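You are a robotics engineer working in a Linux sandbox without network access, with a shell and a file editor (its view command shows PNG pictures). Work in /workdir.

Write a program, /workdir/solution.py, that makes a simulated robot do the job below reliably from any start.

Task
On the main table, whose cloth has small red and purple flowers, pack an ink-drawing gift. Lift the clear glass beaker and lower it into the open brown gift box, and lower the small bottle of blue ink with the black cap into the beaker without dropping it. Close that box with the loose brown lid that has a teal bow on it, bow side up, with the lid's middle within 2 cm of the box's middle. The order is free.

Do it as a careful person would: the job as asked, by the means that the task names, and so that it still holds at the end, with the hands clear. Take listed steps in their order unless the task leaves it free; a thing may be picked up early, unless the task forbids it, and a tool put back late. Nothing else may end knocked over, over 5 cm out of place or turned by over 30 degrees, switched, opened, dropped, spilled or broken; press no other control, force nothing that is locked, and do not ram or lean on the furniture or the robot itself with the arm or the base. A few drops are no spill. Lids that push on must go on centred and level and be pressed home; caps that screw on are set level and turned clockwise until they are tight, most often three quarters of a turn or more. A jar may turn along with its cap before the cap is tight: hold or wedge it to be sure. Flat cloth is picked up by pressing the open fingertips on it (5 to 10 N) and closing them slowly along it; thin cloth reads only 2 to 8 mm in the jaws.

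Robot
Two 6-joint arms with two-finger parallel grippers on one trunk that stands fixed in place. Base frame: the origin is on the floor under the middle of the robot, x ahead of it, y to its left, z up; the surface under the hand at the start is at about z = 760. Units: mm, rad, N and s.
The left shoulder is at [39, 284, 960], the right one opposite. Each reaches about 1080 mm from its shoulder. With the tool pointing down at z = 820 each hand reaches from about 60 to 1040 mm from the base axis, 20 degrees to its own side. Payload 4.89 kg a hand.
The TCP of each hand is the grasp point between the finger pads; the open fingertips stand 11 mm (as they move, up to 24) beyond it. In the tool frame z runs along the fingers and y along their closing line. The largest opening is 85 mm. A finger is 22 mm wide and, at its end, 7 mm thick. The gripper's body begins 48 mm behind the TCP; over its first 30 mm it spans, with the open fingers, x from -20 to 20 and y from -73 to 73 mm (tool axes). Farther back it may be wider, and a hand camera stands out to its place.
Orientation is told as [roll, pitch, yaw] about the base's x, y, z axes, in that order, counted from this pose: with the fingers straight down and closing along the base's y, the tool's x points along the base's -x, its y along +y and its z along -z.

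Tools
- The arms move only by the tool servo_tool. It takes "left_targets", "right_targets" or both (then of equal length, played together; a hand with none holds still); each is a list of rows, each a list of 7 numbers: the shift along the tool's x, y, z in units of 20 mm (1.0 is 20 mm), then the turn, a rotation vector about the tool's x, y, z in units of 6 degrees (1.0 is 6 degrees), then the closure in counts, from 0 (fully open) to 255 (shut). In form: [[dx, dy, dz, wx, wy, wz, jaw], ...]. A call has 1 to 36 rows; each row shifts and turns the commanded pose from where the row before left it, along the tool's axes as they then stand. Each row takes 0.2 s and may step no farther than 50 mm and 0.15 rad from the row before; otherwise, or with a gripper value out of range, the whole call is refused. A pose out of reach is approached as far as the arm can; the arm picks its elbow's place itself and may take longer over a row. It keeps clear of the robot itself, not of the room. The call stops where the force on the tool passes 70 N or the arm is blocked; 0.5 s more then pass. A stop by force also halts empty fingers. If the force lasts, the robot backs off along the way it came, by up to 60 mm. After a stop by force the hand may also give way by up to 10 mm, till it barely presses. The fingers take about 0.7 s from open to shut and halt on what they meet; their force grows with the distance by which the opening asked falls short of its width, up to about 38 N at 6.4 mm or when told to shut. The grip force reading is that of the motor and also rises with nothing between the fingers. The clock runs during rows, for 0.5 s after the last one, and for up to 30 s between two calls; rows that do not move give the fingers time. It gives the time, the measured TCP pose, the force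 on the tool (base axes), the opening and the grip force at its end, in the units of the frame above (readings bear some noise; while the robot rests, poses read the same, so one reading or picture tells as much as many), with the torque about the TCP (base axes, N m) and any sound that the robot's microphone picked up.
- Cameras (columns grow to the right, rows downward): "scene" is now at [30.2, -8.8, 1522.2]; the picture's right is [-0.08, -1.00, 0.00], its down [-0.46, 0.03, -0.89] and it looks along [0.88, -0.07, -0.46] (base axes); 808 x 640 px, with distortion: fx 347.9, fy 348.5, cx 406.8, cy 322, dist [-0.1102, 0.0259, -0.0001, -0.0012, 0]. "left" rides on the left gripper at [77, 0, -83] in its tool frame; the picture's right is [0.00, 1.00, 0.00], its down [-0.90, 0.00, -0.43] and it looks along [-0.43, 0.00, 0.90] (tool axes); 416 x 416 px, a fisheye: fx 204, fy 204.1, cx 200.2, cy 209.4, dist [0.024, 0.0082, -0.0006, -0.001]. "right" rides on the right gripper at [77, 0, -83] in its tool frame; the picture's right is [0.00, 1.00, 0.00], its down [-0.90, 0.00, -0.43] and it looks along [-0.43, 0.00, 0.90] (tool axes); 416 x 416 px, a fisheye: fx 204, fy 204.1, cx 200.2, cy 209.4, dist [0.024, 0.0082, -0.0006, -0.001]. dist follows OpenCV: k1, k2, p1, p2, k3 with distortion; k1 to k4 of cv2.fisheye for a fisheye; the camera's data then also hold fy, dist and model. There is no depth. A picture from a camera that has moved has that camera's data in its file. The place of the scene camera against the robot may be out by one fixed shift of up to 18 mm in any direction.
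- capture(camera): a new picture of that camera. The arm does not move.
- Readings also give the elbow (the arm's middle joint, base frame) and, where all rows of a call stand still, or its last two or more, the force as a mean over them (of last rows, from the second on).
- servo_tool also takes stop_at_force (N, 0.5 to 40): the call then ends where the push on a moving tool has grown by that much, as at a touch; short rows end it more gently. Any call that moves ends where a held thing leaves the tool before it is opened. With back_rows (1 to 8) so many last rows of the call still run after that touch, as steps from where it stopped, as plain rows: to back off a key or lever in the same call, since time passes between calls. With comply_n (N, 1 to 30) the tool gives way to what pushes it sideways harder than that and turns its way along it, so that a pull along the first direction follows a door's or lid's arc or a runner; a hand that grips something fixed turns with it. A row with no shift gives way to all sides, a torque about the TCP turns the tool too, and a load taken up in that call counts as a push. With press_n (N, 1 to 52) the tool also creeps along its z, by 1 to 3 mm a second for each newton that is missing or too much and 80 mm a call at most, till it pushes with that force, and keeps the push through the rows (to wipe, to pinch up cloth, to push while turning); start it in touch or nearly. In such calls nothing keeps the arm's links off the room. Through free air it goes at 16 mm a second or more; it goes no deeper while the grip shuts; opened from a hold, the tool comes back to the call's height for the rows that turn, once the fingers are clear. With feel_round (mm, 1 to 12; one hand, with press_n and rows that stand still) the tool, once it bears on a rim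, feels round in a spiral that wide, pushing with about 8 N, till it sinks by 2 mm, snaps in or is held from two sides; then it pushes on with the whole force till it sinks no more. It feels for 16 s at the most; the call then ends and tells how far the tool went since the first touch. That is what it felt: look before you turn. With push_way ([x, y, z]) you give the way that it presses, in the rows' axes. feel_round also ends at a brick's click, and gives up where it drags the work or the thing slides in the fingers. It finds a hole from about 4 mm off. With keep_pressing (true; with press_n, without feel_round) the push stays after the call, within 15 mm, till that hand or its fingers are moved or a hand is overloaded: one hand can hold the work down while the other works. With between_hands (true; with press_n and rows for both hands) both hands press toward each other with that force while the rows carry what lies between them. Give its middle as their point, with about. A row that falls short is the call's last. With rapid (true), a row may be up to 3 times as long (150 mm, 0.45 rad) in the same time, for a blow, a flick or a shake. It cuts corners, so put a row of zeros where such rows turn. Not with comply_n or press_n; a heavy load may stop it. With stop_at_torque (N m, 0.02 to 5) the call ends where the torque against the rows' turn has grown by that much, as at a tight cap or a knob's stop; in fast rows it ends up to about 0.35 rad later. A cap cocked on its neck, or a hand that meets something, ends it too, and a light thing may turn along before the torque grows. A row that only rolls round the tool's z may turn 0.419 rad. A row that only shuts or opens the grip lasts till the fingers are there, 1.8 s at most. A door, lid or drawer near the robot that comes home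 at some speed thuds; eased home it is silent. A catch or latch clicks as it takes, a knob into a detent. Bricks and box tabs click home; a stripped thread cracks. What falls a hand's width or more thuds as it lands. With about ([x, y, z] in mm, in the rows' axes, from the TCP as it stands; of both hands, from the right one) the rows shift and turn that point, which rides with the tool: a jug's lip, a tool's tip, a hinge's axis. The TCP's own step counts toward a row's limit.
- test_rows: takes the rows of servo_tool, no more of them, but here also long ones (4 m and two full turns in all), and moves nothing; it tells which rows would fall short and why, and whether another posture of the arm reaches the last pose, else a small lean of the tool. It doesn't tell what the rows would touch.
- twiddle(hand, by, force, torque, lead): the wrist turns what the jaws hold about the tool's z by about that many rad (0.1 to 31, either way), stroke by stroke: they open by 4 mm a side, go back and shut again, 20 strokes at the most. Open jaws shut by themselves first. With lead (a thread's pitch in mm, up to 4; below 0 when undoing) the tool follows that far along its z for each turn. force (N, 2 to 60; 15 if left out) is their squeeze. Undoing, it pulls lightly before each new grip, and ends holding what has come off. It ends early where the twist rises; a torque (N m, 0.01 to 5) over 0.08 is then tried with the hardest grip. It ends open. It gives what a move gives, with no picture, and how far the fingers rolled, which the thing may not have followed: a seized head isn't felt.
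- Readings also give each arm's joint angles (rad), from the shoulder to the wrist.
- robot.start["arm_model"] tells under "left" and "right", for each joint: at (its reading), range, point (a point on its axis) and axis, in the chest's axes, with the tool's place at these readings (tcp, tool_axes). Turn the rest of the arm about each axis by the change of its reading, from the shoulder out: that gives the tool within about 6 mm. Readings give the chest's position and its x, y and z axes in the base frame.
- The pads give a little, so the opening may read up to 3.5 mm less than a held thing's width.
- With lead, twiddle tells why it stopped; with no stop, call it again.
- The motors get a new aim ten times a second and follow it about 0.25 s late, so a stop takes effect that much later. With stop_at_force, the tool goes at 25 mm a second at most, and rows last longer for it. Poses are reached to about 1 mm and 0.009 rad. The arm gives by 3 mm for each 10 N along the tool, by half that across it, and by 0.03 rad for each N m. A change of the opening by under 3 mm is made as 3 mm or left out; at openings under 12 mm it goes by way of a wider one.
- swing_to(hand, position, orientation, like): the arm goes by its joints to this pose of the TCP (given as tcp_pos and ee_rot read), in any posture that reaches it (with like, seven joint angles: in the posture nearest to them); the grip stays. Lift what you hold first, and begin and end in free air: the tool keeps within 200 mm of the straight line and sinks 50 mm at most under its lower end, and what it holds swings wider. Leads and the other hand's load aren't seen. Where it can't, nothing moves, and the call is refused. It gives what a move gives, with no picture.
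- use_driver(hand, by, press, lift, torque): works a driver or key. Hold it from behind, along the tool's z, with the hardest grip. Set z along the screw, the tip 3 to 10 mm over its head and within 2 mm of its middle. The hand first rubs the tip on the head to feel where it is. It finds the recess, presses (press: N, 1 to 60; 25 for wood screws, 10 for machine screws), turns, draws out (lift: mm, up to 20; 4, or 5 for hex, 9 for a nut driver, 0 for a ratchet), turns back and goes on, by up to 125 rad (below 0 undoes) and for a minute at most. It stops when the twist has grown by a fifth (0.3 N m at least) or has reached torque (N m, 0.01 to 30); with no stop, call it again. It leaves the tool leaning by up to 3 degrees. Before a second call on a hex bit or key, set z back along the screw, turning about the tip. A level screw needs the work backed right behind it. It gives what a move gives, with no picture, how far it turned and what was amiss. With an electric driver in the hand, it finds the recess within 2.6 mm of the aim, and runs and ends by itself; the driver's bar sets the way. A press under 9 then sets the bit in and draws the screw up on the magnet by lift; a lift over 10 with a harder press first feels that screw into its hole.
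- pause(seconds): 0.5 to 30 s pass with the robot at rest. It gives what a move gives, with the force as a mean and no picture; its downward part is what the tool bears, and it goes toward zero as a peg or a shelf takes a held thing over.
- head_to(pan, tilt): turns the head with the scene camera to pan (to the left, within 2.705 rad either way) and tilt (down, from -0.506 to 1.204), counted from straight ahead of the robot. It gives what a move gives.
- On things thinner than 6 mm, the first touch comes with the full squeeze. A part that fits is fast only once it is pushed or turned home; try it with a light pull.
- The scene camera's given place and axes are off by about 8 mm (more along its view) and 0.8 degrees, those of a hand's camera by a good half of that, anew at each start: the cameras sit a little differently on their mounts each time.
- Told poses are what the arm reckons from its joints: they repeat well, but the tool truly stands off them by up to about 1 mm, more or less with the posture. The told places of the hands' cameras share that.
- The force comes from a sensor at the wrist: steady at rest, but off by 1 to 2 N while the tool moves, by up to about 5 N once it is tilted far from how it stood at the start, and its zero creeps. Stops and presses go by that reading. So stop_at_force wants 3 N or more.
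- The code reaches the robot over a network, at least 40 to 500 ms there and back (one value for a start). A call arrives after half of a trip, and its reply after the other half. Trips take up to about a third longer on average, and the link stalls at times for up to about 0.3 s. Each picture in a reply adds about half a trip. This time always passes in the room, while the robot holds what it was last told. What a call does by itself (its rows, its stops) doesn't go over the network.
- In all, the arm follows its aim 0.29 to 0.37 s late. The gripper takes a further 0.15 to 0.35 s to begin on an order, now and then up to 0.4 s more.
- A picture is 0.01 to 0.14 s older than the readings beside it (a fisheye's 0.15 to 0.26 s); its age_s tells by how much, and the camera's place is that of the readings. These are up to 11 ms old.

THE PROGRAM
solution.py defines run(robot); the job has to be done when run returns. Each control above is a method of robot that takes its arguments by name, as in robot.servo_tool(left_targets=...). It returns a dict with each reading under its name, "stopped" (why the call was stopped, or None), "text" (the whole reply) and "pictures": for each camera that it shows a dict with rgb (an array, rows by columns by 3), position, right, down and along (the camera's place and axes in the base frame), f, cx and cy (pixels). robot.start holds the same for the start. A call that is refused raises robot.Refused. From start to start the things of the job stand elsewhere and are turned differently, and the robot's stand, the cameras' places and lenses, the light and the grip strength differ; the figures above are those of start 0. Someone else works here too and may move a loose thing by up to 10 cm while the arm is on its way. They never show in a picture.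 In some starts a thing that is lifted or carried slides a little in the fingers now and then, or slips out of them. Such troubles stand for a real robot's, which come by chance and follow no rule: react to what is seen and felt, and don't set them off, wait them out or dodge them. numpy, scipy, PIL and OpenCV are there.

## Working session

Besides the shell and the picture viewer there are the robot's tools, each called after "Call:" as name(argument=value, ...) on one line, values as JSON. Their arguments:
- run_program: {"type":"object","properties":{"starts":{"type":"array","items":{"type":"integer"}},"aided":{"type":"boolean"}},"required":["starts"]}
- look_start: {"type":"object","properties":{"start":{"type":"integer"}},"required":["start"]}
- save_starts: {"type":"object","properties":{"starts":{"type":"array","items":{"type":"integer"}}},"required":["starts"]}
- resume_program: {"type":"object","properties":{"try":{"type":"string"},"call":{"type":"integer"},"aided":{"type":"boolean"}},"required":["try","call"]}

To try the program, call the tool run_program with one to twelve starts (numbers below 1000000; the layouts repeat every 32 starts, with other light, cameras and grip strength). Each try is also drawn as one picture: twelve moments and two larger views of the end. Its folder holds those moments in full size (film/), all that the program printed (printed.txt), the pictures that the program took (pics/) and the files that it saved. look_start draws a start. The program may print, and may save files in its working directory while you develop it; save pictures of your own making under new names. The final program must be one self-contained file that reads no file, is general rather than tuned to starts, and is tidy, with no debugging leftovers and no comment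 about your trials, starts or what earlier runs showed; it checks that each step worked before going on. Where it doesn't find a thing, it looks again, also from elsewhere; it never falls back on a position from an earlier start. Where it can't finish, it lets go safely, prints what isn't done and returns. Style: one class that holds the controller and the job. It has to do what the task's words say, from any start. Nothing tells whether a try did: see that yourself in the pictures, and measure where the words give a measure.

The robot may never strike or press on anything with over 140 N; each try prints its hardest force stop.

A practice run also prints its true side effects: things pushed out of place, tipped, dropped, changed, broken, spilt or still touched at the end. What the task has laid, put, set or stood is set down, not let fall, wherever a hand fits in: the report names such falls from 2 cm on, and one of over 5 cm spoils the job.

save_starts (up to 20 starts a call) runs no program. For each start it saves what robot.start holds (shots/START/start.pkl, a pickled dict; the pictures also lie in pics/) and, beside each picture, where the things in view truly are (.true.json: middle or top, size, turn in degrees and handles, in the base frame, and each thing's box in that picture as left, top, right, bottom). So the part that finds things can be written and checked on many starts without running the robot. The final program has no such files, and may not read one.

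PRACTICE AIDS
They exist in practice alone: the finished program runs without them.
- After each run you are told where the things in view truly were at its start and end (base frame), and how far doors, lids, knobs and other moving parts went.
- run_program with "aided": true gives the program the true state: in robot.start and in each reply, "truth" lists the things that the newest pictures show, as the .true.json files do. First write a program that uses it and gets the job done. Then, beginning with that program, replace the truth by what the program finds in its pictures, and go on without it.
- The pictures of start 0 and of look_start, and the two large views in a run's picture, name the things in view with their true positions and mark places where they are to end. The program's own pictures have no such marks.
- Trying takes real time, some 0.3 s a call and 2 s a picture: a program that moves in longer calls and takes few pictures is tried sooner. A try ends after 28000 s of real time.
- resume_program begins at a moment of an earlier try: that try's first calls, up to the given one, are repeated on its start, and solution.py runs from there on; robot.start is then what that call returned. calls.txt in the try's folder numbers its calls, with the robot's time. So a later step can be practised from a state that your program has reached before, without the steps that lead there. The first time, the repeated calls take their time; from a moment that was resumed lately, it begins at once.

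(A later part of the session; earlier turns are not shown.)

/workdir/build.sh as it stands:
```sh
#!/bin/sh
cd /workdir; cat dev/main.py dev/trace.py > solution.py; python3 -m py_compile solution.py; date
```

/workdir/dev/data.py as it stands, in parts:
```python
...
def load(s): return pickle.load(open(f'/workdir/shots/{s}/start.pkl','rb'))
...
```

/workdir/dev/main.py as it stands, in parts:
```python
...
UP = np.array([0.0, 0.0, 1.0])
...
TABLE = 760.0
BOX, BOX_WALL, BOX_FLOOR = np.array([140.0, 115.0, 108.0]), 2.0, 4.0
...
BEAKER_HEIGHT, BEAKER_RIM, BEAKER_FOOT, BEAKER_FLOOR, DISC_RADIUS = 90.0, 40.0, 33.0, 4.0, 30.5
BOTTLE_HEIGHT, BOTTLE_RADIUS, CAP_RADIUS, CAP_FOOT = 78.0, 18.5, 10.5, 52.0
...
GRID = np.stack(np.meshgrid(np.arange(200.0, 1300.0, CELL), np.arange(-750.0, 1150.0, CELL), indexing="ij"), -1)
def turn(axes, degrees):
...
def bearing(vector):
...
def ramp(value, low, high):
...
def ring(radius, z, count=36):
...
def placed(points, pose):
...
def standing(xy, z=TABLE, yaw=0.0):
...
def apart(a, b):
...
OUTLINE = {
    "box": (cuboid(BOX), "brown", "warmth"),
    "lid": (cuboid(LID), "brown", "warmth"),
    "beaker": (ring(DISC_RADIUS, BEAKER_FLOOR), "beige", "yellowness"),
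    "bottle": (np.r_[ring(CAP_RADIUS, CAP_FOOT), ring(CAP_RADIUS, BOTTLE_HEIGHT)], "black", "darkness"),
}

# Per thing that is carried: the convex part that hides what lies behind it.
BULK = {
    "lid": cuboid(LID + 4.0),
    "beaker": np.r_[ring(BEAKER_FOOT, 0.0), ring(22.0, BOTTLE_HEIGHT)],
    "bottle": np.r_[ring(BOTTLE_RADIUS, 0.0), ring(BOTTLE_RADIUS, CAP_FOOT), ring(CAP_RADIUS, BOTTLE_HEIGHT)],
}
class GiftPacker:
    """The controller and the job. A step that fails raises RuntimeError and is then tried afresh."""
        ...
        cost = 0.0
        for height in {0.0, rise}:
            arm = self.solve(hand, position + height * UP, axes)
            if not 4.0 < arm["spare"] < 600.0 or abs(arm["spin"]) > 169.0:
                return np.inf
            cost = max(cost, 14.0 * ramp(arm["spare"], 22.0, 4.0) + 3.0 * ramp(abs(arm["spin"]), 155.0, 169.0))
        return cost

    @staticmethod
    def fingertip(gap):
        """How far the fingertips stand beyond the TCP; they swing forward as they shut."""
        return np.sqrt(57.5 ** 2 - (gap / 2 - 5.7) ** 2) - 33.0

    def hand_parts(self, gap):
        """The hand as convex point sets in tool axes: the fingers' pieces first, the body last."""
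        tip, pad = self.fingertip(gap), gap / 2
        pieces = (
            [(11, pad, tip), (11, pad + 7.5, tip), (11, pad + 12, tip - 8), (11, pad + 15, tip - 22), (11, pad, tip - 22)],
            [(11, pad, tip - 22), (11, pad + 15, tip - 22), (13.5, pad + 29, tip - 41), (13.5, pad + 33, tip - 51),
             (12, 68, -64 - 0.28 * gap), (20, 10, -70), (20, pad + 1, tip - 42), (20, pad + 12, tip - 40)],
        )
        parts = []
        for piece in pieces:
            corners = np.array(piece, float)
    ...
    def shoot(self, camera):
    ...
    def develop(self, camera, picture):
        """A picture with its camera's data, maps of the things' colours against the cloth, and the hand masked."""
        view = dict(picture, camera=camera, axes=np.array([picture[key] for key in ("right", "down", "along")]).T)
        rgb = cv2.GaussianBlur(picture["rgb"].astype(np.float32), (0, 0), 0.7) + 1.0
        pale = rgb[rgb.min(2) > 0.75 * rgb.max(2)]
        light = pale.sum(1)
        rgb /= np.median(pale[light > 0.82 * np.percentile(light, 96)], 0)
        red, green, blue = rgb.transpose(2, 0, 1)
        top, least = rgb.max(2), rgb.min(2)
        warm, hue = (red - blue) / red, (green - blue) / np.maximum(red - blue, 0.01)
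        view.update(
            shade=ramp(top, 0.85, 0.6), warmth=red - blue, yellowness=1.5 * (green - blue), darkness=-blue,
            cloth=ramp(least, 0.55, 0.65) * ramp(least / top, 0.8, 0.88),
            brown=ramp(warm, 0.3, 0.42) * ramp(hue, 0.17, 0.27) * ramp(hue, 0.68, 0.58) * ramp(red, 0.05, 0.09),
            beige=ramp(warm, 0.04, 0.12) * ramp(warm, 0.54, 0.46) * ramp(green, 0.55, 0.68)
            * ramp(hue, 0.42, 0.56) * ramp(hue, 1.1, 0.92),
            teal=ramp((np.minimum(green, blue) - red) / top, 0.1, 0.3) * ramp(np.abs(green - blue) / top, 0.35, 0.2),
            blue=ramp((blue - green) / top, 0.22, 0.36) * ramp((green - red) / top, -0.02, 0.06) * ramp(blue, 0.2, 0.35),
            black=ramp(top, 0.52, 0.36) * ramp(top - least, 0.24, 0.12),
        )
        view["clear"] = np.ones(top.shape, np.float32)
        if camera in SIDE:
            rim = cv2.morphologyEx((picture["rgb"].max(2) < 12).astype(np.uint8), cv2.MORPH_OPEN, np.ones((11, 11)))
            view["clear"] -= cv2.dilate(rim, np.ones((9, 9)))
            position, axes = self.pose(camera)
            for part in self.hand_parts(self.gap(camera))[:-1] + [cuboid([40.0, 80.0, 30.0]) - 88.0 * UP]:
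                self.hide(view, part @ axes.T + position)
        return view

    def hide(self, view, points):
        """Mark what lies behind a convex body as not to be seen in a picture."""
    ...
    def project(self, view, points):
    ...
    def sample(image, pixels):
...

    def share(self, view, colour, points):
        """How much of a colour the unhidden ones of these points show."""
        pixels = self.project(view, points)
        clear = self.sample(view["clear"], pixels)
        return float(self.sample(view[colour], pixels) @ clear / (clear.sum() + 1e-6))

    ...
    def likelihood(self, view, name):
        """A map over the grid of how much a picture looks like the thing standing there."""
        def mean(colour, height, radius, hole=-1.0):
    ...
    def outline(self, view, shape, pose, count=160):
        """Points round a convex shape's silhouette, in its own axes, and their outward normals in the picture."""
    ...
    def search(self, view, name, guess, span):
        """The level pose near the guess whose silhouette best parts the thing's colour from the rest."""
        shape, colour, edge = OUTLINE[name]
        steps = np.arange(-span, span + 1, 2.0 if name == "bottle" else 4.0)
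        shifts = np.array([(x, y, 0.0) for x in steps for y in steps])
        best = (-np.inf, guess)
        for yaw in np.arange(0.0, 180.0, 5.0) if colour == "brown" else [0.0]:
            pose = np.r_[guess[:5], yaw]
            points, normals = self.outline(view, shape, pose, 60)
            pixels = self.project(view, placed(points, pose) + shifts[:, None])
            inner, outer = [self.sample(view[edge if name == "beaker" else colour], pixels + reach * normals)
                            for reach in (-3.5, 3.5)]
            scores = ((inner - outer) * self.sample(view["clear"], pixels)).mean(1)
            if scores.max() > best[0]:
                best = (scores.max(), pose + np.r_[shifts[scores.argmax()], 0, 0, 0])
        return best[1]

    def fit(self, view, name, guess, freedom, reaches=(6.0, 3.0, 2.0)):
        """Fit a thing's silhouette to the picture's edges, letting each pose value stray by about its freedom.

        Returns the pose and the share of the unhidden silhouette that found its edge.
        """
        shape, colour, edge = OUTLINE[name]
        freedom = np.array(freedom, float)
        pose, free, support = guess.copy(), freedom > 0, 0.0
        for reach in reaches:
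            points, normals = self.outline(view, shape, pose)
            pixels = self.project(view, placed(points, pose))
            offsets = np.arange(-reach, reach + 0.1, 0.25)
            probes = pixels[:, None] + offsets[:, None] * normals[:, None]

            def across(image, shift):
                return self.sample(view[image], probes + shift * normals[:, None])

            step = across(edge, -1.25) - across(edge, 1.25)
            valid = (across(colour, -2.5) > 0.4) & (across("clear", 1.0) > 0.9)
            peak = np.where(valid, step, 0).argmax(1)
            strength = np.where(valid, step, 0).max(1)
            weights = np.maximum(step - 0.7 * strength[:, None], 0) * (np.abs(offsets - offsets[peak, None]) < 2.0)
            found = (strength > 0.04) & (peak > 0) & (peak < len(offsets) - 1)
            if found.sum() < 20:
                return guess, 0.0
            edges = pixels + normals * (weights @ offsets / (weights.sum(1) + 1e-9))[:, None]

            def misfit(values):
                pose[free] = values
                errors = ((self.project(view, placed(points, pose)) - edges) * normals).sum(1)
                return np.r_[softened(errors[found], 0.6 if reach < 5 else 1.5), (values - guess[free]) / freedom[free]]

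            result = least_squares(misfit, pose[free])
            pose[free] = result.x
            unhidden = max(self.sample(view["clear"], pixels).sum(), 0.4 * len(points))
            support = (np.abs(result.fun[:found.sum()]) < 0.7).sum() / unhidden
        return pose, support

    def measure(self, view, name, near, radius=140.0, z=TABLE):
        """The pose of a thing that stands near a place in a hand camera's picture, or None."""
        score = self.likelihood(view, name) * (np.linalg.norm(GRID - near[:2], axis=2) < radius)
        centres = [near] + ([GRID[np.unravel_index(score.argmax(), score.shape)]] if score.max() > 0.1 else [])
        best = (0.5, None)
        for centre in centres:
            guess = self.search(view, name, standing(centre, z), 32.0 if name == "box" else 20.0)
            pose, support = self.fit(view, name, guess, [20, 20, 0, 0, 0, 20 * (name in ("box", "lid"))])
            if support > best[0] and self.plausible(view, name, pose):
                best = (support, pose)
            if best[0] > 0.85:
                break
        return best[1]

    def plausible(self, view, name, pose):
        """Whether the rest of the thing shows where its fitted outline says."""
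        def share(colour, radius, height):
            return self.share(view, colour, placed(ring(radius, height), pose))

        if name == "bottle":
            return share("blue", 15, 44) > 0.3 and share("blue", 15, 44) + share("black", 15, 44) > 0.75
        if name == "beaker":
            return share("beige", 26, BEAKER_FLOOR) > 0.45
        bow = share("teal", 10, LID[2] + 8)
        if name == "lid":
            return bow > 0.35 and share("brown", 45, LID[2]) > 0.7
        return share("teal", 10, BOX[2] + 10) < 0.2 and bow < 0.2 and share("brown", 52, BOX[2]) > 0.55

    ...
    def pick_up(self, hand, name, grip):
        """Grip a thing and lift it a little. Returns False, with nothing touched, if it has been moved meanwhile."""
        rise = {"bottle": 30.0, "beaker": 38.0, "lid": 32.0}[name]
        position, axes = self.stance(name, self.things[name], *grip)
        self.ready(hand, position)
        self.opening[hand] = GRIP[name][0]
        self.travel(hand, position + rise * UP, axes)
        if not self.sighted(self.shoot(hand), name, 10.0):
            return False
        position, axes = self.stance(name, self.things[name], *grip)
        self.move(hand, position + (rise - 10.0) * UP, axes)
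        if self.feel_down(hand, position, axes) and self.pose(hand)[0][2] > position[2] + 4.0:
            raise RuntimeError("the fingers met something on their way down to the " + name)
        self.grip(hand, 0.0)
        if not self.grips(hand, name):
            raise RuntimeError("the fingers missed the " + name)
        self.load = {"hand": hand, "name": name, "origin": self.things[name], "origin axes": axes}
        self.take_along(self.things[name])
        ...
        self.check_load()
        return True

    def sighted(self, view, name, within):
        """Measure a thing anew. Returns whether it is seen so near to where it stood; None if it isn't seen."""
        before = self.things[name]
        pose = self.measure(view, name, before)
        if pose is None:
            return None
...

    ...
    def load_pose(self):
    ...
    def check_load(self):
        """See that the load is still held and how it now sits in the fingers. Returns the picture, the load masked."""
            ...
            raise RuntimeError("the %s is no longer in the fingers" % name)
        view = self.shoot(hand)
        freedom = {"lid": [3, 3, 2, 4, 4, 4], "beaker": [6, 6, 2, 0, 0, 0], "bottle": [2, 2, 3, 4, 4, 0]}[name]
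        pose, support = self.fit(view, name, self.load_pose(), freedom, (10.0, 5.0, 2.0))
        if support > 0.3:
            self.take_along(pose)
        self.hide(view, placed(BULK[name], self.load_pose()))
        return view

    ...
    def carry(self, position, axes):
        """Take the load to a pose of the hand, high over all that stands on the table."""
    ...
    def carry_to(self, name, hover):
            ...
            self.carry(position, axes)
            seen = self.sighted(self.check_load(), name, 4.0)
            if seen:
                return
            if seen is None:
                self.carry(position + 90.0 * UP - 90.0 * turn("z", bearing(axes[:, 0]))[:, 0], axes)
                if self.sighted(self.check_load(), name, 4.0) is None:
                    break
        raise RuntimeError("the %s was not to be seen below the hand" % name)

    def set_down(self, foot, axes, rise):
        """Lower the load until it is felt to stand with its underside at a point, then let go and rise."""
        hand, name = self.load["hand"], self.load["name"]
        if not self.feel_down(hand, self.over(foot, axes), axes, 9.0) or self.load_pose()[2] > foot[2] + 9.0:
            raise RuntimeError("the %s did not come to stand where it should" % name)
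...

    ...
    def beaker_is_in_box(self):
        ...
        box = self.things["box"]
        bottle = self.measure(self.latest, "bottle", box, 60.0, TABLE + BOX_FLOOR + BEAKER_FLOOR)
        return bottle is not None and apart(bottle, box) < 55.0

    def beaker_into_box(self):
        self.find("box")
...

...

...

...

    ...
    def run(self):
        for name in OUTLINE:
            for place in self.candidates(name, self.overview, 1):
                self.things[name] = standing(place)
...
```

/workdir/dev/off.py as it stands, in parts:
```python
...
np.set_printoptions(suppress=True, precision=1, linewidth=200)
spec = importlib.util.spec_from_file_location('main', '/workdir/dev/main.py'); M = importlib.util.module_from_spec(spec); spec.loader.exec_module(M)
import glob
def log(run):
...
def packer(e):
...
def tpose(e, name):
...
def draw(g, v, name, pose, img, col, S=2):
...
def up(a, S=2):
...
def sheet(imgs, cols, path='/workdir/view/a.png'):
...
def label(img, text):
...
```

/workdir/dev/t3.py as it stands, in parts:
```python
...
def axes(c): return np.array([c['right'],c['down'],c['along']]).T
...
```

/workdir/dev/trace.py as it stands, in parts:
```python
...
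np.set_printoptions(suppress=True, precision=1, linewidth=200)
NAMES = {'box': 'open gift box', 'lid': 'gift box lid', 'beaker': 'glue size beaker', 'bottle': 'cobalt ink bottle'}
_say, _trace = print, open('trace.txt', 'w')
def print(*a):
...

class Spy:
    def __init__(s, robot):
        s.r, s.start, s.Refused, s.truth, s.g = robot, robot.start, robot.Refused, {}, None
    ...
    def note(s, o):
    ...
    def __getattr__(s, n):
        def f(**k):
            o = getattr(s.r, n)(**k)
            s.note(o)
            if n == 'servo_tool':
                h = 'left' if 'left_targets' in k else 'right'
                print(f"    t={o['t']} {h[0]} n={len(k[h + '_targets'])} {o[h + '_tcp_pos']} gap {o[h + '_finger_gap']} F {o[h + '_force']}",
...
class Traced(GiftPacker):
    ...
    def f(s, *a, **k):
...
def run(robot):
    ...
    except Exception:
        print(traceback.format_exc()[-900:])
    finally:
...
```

```bash
cd /workdir; for s in 11 2; do echo == $s; grep -v "^    t=\|  pic" runs/009_start$s/trace.txt | cut -c1-200 | tail -n 16; done; echo == 0; grep -v "^    t=" runs/009_start0/trace.txt | cut -c1-200 | grep -B8 -m1 Trouble; echo == 3;  grep -v "^    t=" runs/009_start3/trace.txt | cut -c1-200 | grep -B9 -m1 Trouble
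```

```text
== 11
  load beaker [1075.2  147.2  881.4    0.4    0.2   24.3] -> [1075.2  147.   881.8    0.4    0.2   24.3] support 0.53 true [1075.0, 146.0, 926.0] yaw -74.0 tilt 1 z [880.0, 972.0]
  measure box [1068.4  127.9   47.7] sup [0.66] true [1068.0, 126.0, 814.0] yaw 48.0 tilt 0 z [760.0, 868.0]
  measure box [1067.6  127.4   48. ] sup [0.99] true [1068.0, 126.0, 814.0] yaw 48.0 tilt 0 z [760.0, 868.0]
  measure bottle [1079.6  148.3    0. ] sup [0.62, 0.62] true [1080.0, 147.0, 807.0] yaw 116.0 tilt 0 z [768.0, 846.0]
  measure lid [851.2  63.1  44.9] sup [0.99] true [851.0, 62.0, 776.0] yaw -135.0 tilt 0 z [760.0, 793.0]
plan_lid ('left',) [np.float64(20.9), array([134.7,  52. ,   0. ]), np.float64(137.8)] 0.1s
  measure lid [851.1  63.7  45. ] sup [0.95] true [851.0, 62.0, 776.0] yaw -135.0 tilt 0 z [760.0, 793.0]
  load lid [851.3  63.7 784.7   0.    0.7  45.5] -> [852.1  62.8 783.4   0.3  -0.2  45.9] support 1.00 true [852.0, 62.0, 801.0] yaw -134.0 tilt 1 z [784.0, 819.0]
  load lid [956.4 228.8 926.3  -0.1  -0.   47.8] -> [957.1 229.6 925.9  -1.3   1.7  46.9] support 0.93 true [957.0, 228.0, 944.0] yaw -133.0 tilt 1 z [926.0, 962.0]
  measure box [1066.9  128.2   47.5] sup [1.0] true [1068.0, 126.0, 814.0] yaw 48.0 tilt 0 z [760.0, 868.0]
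  load lid [1067.4  128.   876.3   -0.1    0.1   47.8] -> [1066.7  127.7  876.6    0.7   -0.5   48.1] support 0.93 true [1066.0, 126.0, 895.0] yaw -132.0 tilt 1 z [877.0, 913.0]
  load lid [1067.3  128.4  850.2   -0.1    0.3   47.5] -> [1067.6  128.2  850.1    0.1    0.1   47.7] support 0.96 true [1067.0, 127.0, 868.0] yaw -132.0 tilt 0 z [852.0, 885.0]
  measure lid [1067.3  128.5   47.7] sup [0.84, 0.45] true [1067.0, 127.0, 868.0] yaw -132.0 tilt 0 z [852.0, 885.0]
  final lid [1067.3  128.2  849.6    0.3    0.2   47.6] sup 1.00 true [1067.0, 127.0, 868.0] yaw -132.0 tilt 0 z [852.0, 885.0]
The gift is packed.
  END t=157.8
== 2
  load beaker [989.1 208.7 882.7   0.2  -0.1   1. ] -> [988.8 208.1 883.1   0.2  -0.1   1. ] support 0.72 true [990.0, 207.0, 925.0] yaw -64.0 tilt 0 z [879.0, 970.0]
  measure box [975.5 199.6  45.3] sup [0.78] true [976.0, 198.0, 814.0] yaw -135.0 tilt 0 z [760.0, 868.0]
  measure box [975.8 199.7  45. ] sup [0.99] true [976.0, 198.0, 814.0] yaw -135.0 tilt 0 z [760.0, 868.0]
  measure bottle [983.9 207.8   0. ] sup [0.88] true [983.0, 207.0, 807.0] yaw 63.0 tilt 0 z [768.0, 846.0]
  measure lid [763.2 148.3  45. ] sup [1.0] true [763.0, 146.0, 776.0] yaw -135.0 tilt 0 z [760.0, 793.0]
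plan_lid ('left',) [np.float64(8.0), array([125.5,  20. ,   0. ]), np.float64(125.5)] 0.1s
  measure lid [762.6 148.2  45. ] sup [1.01] true [763.0, 146.0, 776.0] yaw -135.0 tilt 0 z [760.0, 793.0]
  load lid [761.7 146.9 784.9   0.4   0.4  44.4] -> [762.5 147.7 784.3   0.4   0.4  44.6] support 1.01 true [763.0, 146.0, 801.0] yaw -135.0 tilt 0 z [784.0, 819.0]
  load lid [888.4 322.9 927.4  -0.2  -0.3  45.2] -> [888.  322.3 927.7   0.1  -1.6  45.4] support 0.78 true [889.0, 321.0, 945.0] yaw -135.0 tilt 0 z [928.0, 962.0]
  measure box [975.5 200.3  45.1] sup [0.79, 0.79] true [976.0, 198.0, 814.0] yaw -135.0 tilt 0 z [760.0, 868.0]
  load lid [975.2 200.2 876.2  -0.   -0.1  45.2] -> [975.5 200.5 876.   -0.3   1.3  45. ] support 1.00 true [976.0, 199.0, 893.0] yaw -135.0 tilt 1 z [875.0, 911.0]
  load lid [975.5 200.2 851.4  -0.1   0.   45.2] -> [975.4 200.1 851.7   0.1  -0.3  45.1] support 1.01 true [976.0, 198.0, 868.0] yaw -135.0 tilt 0 z [852.0, 885.0]
  measure lid [975.9 199.9  45. ] sup [0.99] true [976.0, 198.0, 868.0] yaw -135.0 tilt 0 z [852.0, 885.0]
  final lid [975.9 199.9 850.9   0.3  -0.3  45.1] sup 0.98 true [976.0, 198.0, 868.0] yaw -135.0 tilt 0 z [852.0, 885.0]
The gift is packed.
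  END t=158.8
== 0
  pic 15
  load beaker [ 770.5 -156.8  784.6    0.     0.2    0.6] -> [ 771.2 -158.2  785.8    0.     0.2    0.6] support 0.68 true [771.0, -159.0, 830.0] yaw -134.0 tilt 1 z [784.0, 876.0]
  pic 16
  load beaker [985.9 205.9 882.2   0.1   0.1   6.2] -> [985.6 205.5 883.1   0.1   0.1   6.2] support 0.63 true [985.0, 205.0, 926.0] yaw -129.0 tilt 1 z [881.0, 972.0]
  measure box [977.  198.4  45.2] sup [0.78] true [976.0, 198.0, 814.0] yaw -135.0 tilt 0 z [760.0, 868.0]
  pic 17
  measure box [977.3 198.4  45.1] sup [0.96] true [976.0, 198.0, 814.0] yaw -135.0 tilt 0 z [760.0, 868.0]
  measure bottle None sup [0.18, 0.15] true [989.0, 204.0, 807.0] yaw -117.0 tilt 0 z [768.0, 846.0]
Trouble: the beaker is not in the box
== 3
plan_beaker ('left',) [np.float64(12.5), array([71.6,  0. , -1. ]), np.float64(65.6)] 1.0s
  pic 18
  measure beaker None sup [0.0, 0.0] true [783.0, -134.0, 805.0] yaw -59.0 tilt 0 z [760.0, 850.0]
  pic 19
  measure beaker [ 784.7 -133.6    0. ] sup [1.0] true [783.0, -134.0, 805.0] yaw -59.0 tilt 0 z [760.0, 850.0]
  measure bottle [ 783.5 -133.9    0. ] sup [1.0] true [782.0, -135.0, 803.0] yaw -118.0 tilt 0 z [764.0, 842.0]
plan_beaker ('left',) [np.float64(12.6), array([71.6,  0. , -1. ]), np.float64(65.6)] 1.0s
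  pic 20
  measure beaker None sup [0.0, 0.0] true [783.0, -134.0, 805.0] yaw -59.0 tilt 0 z [760.0, 850.0]
Trouble: the beaker was never where it had just been seen
```

```bash
cd /workdir/dev; cat > crop.py <<'EOF'
"""crop.py cols thing half run:idx ... [-m map]: crops round a thing's true place"""
from off import *
cols,name,half=int(sys.argv[1]),sys.argv[2],int(sys.argv[3]); maps=[a[2:] for a in sys.argv if a.startswith('-m')]
ims=[]; S=max(1,int(360/(2*half)))
for a in sys.argv[4:]:
    if a[0]=='-': continue
    run,idx=a.split(':'); L=log(run)
    for i in idx.split(','):
        e=L[int(i)]; g,v=packer(e); p=tpose(e,name)
        c=np.clip(g.project(v,p[None,:3]+[0,0,40])[0].astype(int),half,416-half)
        sl=(slice((c[1]-half)*S,(c[1]+half)*S),slice((c[0]-half)*S,(c[0]+half)*S))
        ims.append(label(up(v['rgb'],S)[sl].copy(),f'{run}:{i}'))
        for m in maps:
            x=v[m]
            if m in('yellowness','warmth'): x=x*2+0.2
            if m=='darkness': x=-x*2
            b=up(x*v['clear'],S); draw(g,v,name,p,b,(0,255,0),S); ims.append(label(b[sl].copy(),m))
sheet(ims,cols)
EOF
python3 crop.py 4 bottle 60 009_start0:17 009_start11:17 009_start2:17 -mblack -mdarkness -mblue; cp ../view/a.png ../view/b.png; python3 crop.py 3 beaker 90 009_start3:18 009_start0:14 -mbeige -myellowness
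```

```text
(no output)
```

View /workdir/view/b.png

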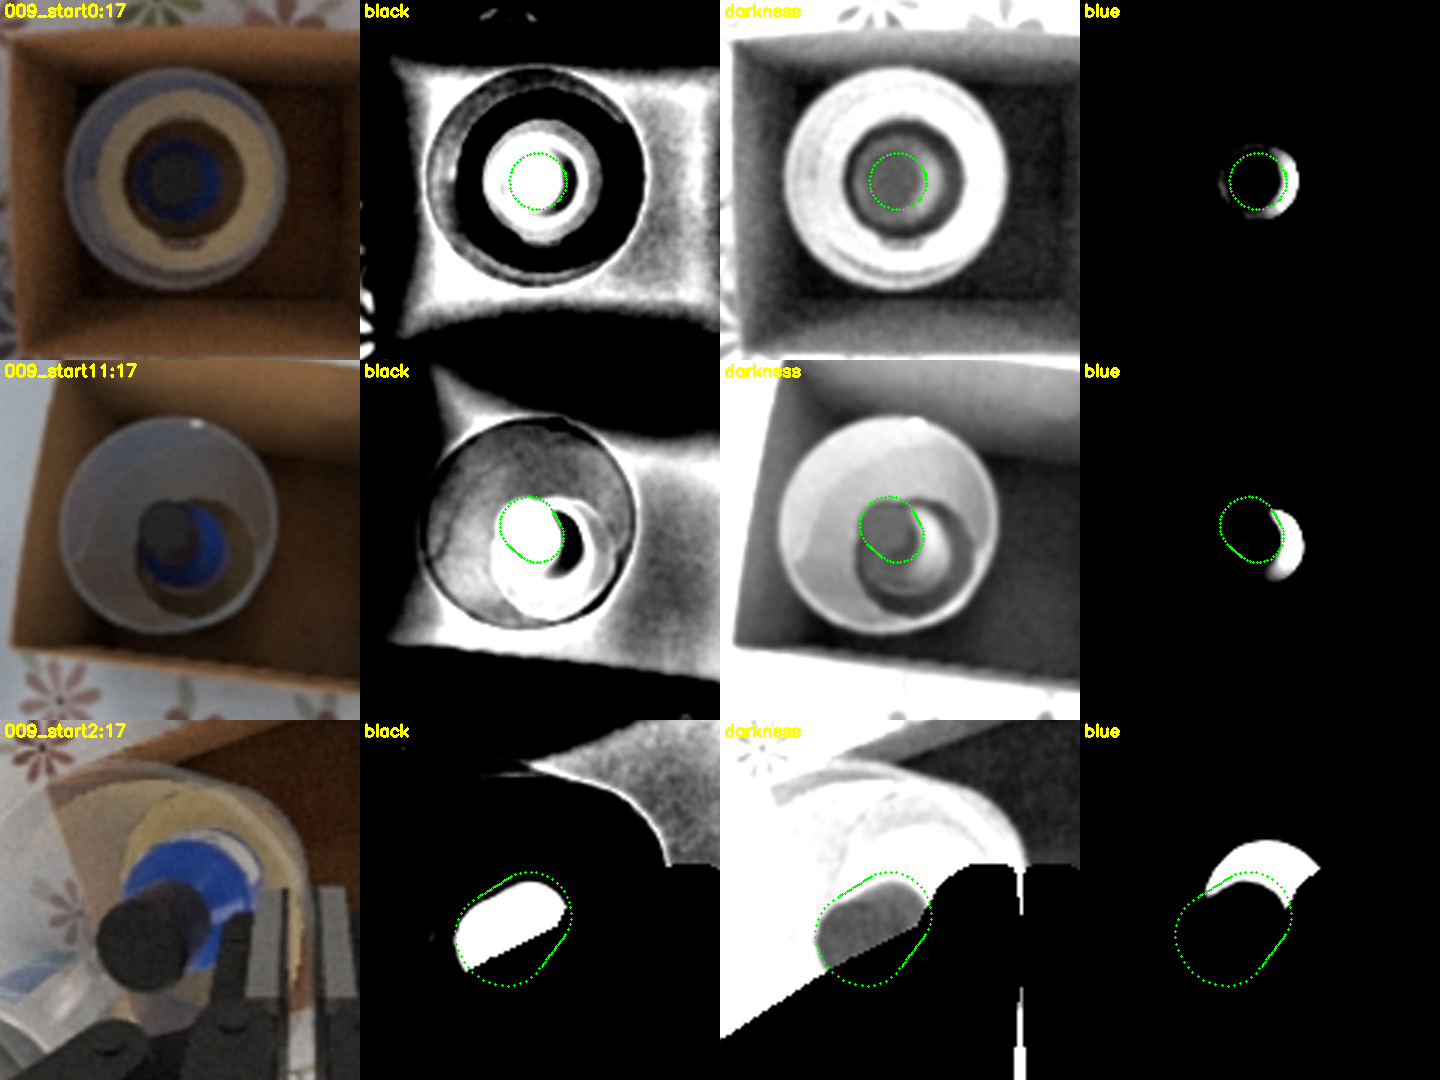

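View /workdir/view/a.png

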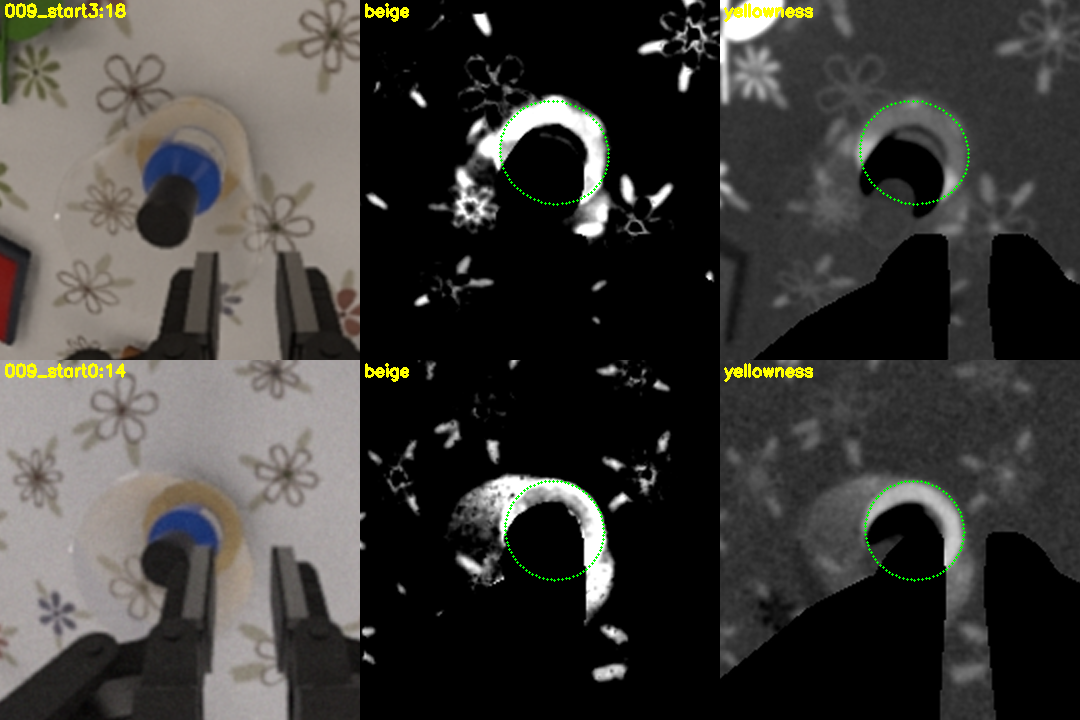

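```bash
cd /workdir && python3 - <<'EOF'
s=open('dev/main.py').read()
s=s.replace('''    "bottle": (np.r_[ring(CAP_RADIUS, CAP_FOOT), ring(CAP_RADIUS, BOTTLE_HEIGHT)], "black", "darkness"),
''','''    "bottle": (np.r_[ring(CAP_RADIUS, CAP_FOOT), ring(CAP_RADIUS, BOTTLE_HEIGHT)], "black", "darkness"),
    "rim": (ring(BEAKER_RIM, BEAKER_HEIGHT), "paleness", "paleness"),
''')
s=s.replace('''yellowness=1.5 * (green - blue), darkness=-blue,
''','''yellowness=1.5 * np.maximum(green - blue, 0.0),
            darkness=-blue, paleness=0.8 * np.sqrt(blue) + 0.2,
''')
s=s.replace('''            blue=ramp((blue - green) / top, 0.22, 0.36) * ramp((green - red) / top, -0.02, 0.06) * ramp(blue, 0.2, 0.35),
''','''            ink=ramp((blue - green) / top, 0.22, 0.36) * ramp((green - red) / top, -0.02, 0.06),
''')
s=s.replace('''        view["clear"] = np.ones(top.shape, np.float32)
''','''        view["blue"] = view["ink"] * ramp(blue, 0.2, 0.35)
        view["clear"] = np.ones(top.shape, np.float32)
''')
s=s.replace('''    def share(self, view, colour, points):''','''    @staticmethod
    def unhidden(view, name):
        """Where a thing's outline can show: not behind the hand or its load, nor the beaker's behind the bottle."""
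        if name != "beaker":
            return view["clear"]
        return view["clear"] * (1.0 - cv2.dilate(np.maximum(view["ink"], view["black"]), np.ones((3, 3))))

    def share(self, view, colour, points):''')
s=s.replace('''        best = (-np.inf, guess)
        for yaw in''','''        best, clear = (-np.inf, guess), self.unhidden(view, name)
        for yaw in''')
s=s.replace('''            scores = ((inner - outer) * self.sample(view["clear"], pixels)).mean(1)
''','''            scores = ((inner - outer) * self.sample(clear, pixels)).mean(1)
''')
s=s.replace('''        pose, free, support = guess.copy(), freedom > 0, 0.0
''','''        pose, free, support, clear = guess.copy(), freedom > 0, 0.0, self.unhidden(view, name)
''')
s=s.replace('''                return self.sample(view[image], probes + shift * normals[:, None])

            step = across(edge, -1.25) - across(edge, 1.25)
            valid = (across(colour, -2.5) > 0.4) & (across("clear", 1.0) > 0.9)
''','''                return self.sample(image, probes + shift * normals[:, None])

            step = across(view[edge], -1.25) - across(view[edge], 1.25)
            valid = (across(view[colour], -2.5) > 0.4) & (across(clear, 1.0) > 0.9)
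''')
s=s.replace('''unhidden = max(self.sample(view["clear"], pixels).sum(), 0.4 * len(points))''','''unhidden = max(self.sample(clear, pixels).sum(), 0.4 * len(points))''')
old=s[s.index('''        score = self.likelihood(view, name) * (np.linalg.norm(GRID - near'''):s.index("    def plausible(self")]
new='''        def guesses():
            span = 32.0 if name in ("box", "rim") else 20.0
            yield standing(near, z, near[5])
            yield self.search(view, name, standing(near, z), span)
            if name != "rim":
                score = self.likelihood(view, name) * (np.linalg.norm(GRID - near[:2], axis=2) < radius)
                if score.max() > 0.1:
                    yield self.search(view, name, standing(GRID[np.unravel_index(score.argmax(), score.shape)], z), span)

        best = (0.5, None)
        for guess in guesses():
            pose, support = self.fit(view, name, guess, [20, 20, 0, 0, 0, 20 * (name in ("box", "lid"))])
            if support > best[0] and self.plausible(view, name, pose):
                best = (support, pose)
            if best[0] > 0.85:
                break
        return best[1]

'''
s=s.replace(old,new)
s=s.replace('''            return share("beige", 26, BEAKER_FLOOR) > 0.45
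''','''            return share("beige", 26, BEAKER_FLOOR) + share("blue", 26, BEAKER_FLOOR) > 0.4
        if name == "rim":
            return max(share("ink", radius, 44) for radius in (8, 14, 20)) > 0.15
''')
old=s[s.index('''        bottle = self.measure(self.latest, "bottle", box, 60.0'''):s.index("    def beaker_into_box")]
new='''        beaker = self.measure(self.latest, "rim", box, z=TABLE + BOX_FLOOR)
        return beaker is not None and apart(beaker, box) < 45.0

'''
s=s.replace(old,new)
s=s.replace('''        for name in OUTLINE:
            for place in''','''        for name in ("box", "lid", "beaker", "bottle"):
            for place in''')
old=s[s.index('''            seen = self.sighted(self.check_load(), name, 4.0)
            if seen:'''):s.index("    def set_down")]
new='''            seen = self.sighted(self.check_load(), name, 4.0)
            if seen is None:
                self.carry(position + 90.0 * UP - 70.0 * turn("z", bearing(axes[:, 0]))[:, 0], axes)
                seen = self.sighted(self.check_load(), name, 4.0)
                if seen is None:
                    break
                if seen:
                    self.carry(*hover())
            if seen:
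                return
        raise RuntimeError("the %s was not to be seen below the hand" % name)

'''
s=s.replace(old,new)
s=s.replace('''        if not self.sighted(self.shoot(hand), name, 10.0):
            return False
''','''        view = self.shoot(hand)
        seen = self.sighted(view, name, 10.0)
        if seen is None and name == "beaker":
            seen = self.sighted(view, "bottle", 4.0)
        if not seen:
            return False
''')
s=s.replace("pose = self.measure(view, name, before)\n","pose = self.measure(view, name, before, z=before[2])\n")
open('dev/main.py','w').write(s)
t=open('dev/trace.py').read()
t=t.replace("NAMES = {","NAMES = {'rim': 'glue size beaker', ")
t=t.replace("""        def f(**k):
""","""        def f(**k):
            if s.t > LIMIT:
                raise TimeoutError('dev limit')
""").replace("            s.note(o)\n            if n ==","            s.note(o)\n            s.t = o.get('t', s.t)\n            if n ==").replace("class Spy:\n","LIMIT = 330\n\n\nclass Spy:\n    t = 0\n")
t=t.replace("print(traceback.format_exc()[-900:])","print(' ', traceback.format_exc()[-900:])\n        print(traceback.format_exc()[-150:])")
open('dev/trace.py','w').write(t)
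EOF
cat > dev/replay.py <<'EOF'
"""replay.py runs...: redo every logged measure with the present code; print the doubtful ones"""
from off import *
import collections
stat=collections.defaultdict(list)
for pat in sys.argv[1:]:
  for path in sorted(glob.glob(f'/workdir/runs/{pat}*/log.pkl')):
    run=path.split('/')[-2]; L=pickle.load(open(path,'rb'))
    for i,e in enumerate(L[:45]):
        if not e['calls']: continue
        g,v=packer(e)
        if e['load']: g.hide(v,M.placed(M.BULK[e['load']['name']],g.load_pose()))
        for name,near,a,k,old in e['calls']:
            if name=='bottle' and a and a[0]==60.0: name,a,k='rim',(),dict(z=764.)
            sups=[]; f0=M.GiftPacker.fit
            def fit(*x,**y):
                r=f0(g,*x,**y); sups.append(round(r[1],2)); return r
            g.fit=fit
            p=g.measure(v,name,near,*a,**k); tn='beaker' if name=='rim' else name
            if tn not in e['truth']:
                if (p is None)!=(old is None) or (p is not None and M.apart(p,old)>2): print(run,i,name,'changed',old,p,sups)
                elif p is not None: stat[name].append((0,max(sups)))
                continue
            t=tpose(e,tn); there=M.apart(t,near)<(45 if name=='rim' or (a and a[0]<=40) else 110)
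            err=None if p is None else M.apart(p,t)
            if p is not None and err<5: stat[name].append((err,max(sups)))
            if (p is None and there) or (p is not None and (err>4 or max(sups)<0.6)): print(run,i,name,'err',err and round(err,1),sups,'load',e['load'] and e['load']['name'],'tilt',e['truth'][tn]['tilt'])
for n,x in stat.items():
    x=np.array(x); print(n,len(x),'err mean/max %.1f %.1f'%(x[:,0].mean(),x[:,0].max()),'support min/10%%/median %.2f %.2f %.2f'%(x[:,1].min(),*np.percentile(x[:,1],[10,50])))
EOF
cd dev; python3 replay.py 008_start11 009; cd ..; ./build.sh
```

```text
009_start0 18 beaker err None [0.0, np.float64(0.15), 0.0] load None tilt 0
009_start3 14 beaker err 1.7 [np.float64(0.56), np.float64(0.56), np.float64(0.56)] load None tilt 0
009_start3 18 beaker err 1.1 [np.float64(0.54), np.float64(0.54), np.float64(0.55)] load None tilt 0
009_start3 24 beaker err 1.6 [np.float64(0.53), np.float64(0.53), np.float64(0.54)] load None tilt 0
009_start3 26 beaker err 1.2 [np.float64(0.52), np.float64(0.52), np.float64(0.54)] load None tilt 0
009_start3 28 beaker err 1.2 [np.float64(0.52), np.float64(0.52), np.float64(0.52)] load None tilt 0
009_start3 36 beaker err 1.7 [np.float64(0.55), np.float64(0.55), np.float64(0.53)] load None tilt 0
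009_start3 38 beaker err 1.4 [np.float64(0.57), np.float64(0.57), np.float64(0.57)] load None tilt 0
009_start3 40 beaker err 1.9 [np.float64(0.54), np.float64(0.54), np.float64(0.54)] load None tilt 0
009_start3 44 beaker err 1.4 [np.float64(0.56), np.float64(0.56), np.float64(0.56)] load None tilt 0
beaker 49 err mean/max 1.5 3.0 support min/10%/median 0.52 0.55 0.99
bottle 34 err mean/max 1.4 2.3 support min/10%/median 0.90 0.99 1.00
box 15 err mean/max 1.7 2.5 support min/10%/median 0.65 0.77 0.99
rim 3 err mean/max 1.2 1.5 support min/10%/median 0.86 0.88 0.95
lid 6 err mean/max 1.8 2.3 support min/10%/median 0.85 0.90 0.99
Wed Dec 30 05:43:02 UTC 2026
```

```bash
cd /workdir && python3 - <<'EOF'
s=open('dev/main.py').read()
s=s.replace('''            step = across(view[edge], -1.25) - across(view[edge], 1.25)
''','''            step = cv2.blur(across(view[edge], -1.25) - across(view[edge], 1.25), (1, 7 if name == "beaker" else 3))
''')
s=s.replace("found = (strength > 0.04)","found = (strength > 0.025)")
open('dev/main.py','w').write(s)
EOF
cd dev; sed -i 's/sups.append(round(r\[1\],2))/sups.append(round(float(r[1]),2))/' replay.py; python3 replay.py 008_start11 009; cat > t12.py <<'EOF'
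from off import *
L=log('009_start3'); e=L[18]; g,v=packer(e); p=g.measure(v,'beaker',tpose(e,'beaker'))
pts,n=g.outline(v,M.OUTLINE['beaker'][0],p,40); px=g.project(v,M.placed(pts,p))
cl=g.unhidden(v,'beaker')
for a,b in zip(px,n):
    pr=a+np.arange(-4,4.1,1)[:,None]*b
    print(np.round(g.sample(v['yellowness'],pr)*100).astype(int), g.sample(v['beige'],pr)[1].round(1), g.sample(cl,pr)[4].round(1))
EOF
python3 t12.py | awk 'NR%2'
```

```text
009_start0 18 beaker err None [0.0, 0.21, 0.0] load None tilt 0
beaker 49 err mean/max 1.5 3.0 support min/10%/median 0.64 0.66 1.00
bottle 34 err mean/max 1.4 2.3 support min/10%/median 0.91 0.98 1.00
box 15 err mean/max 1.7 2.5 support min/10%/median 0.65 0.78 0.99
rim 3 err mean/max 1.2 1.4 support min/10%/median 0.81 0.84 0.94
lid 6 err mean/max 1.8 2.3 support min/10%/median 0.81 0.89 0.99
[12 21 25 26 23 17 11  7  6] 0.8 1.0
[26 26 25 22 18 14 12 12 12] 0.8 1.0
[15 15 13 11  9  6  4  3  2] 1.0 1.0
[12 12 11 10  8  6  4  4  3] 1.0 1.0
[11 11 10  8  7  5  4  3  3] 1.0 1.0
[12 13 13 12 10  8  6  4  2] 1.0 1.0
[12 12 12 11 10  9  7  5  4] 1.0 1.0
[10 10  9  7  6  6  5  4  2] 0.9 1.0
[10 11 11 11 10  9  7  5  3] 1.0 1.0
[ 9  9 10  9  7  5  4  3  2] 0.9 1.0
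[10 10  9  7  6  4  3  2  1] 0.9 1.0
[11 11 10  9  7  4  2  1  1] 1.0 1.0
[24 23 22 19 16 11  7  4  4] 1.0 1.0
[ 2  9 19 22 20 15 10  7  6] 0.3 1.0
[0 0 0 0 0 0 0 0 3] 0.0 0.0
[0 0 0 0 0 0 0 0 0] 0.0 0.0
[0 0 0 0 0 0 0 1 1] 0.0 0.0
[0 0 0 0 0 0 0 1 1] 0.0 0.0
[0 0 0 0 0 0 0 0 0] 0.0 0.1
[0 0 0 0 0 0 0 0 2] 0.0 0.1
```

```bash
cd /workdir && ./build.sh && cat > dev/digest.sh <<'EOF'
#!/bin/sh
# digest.sh RUN: the unusual lines of each trace
for d in /workdir/runs/$1*; do echo "== ${d##*/} $(tail -n 1 $d/trace.txt) $(grep -c 'final lid' $d/trace.txt)x $(grep 'final lid' $d/trace.txt | tail -n 1 | cut -c13-70) lidtries $(grep -c 'load lid' $d/trace.txt)"; grep -n "heard\|Trouble\|Error\|stopped" $d/trace.txt | grep -v "force on the tool changed by as much as was asked; the commanded pose now lies on the row's li.\?.\?$" | cut -c1-230 | head -${2:-8}; done
EOF
chmod +x dev/digest.sh
```

```text
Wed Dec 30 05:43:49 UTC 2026
```

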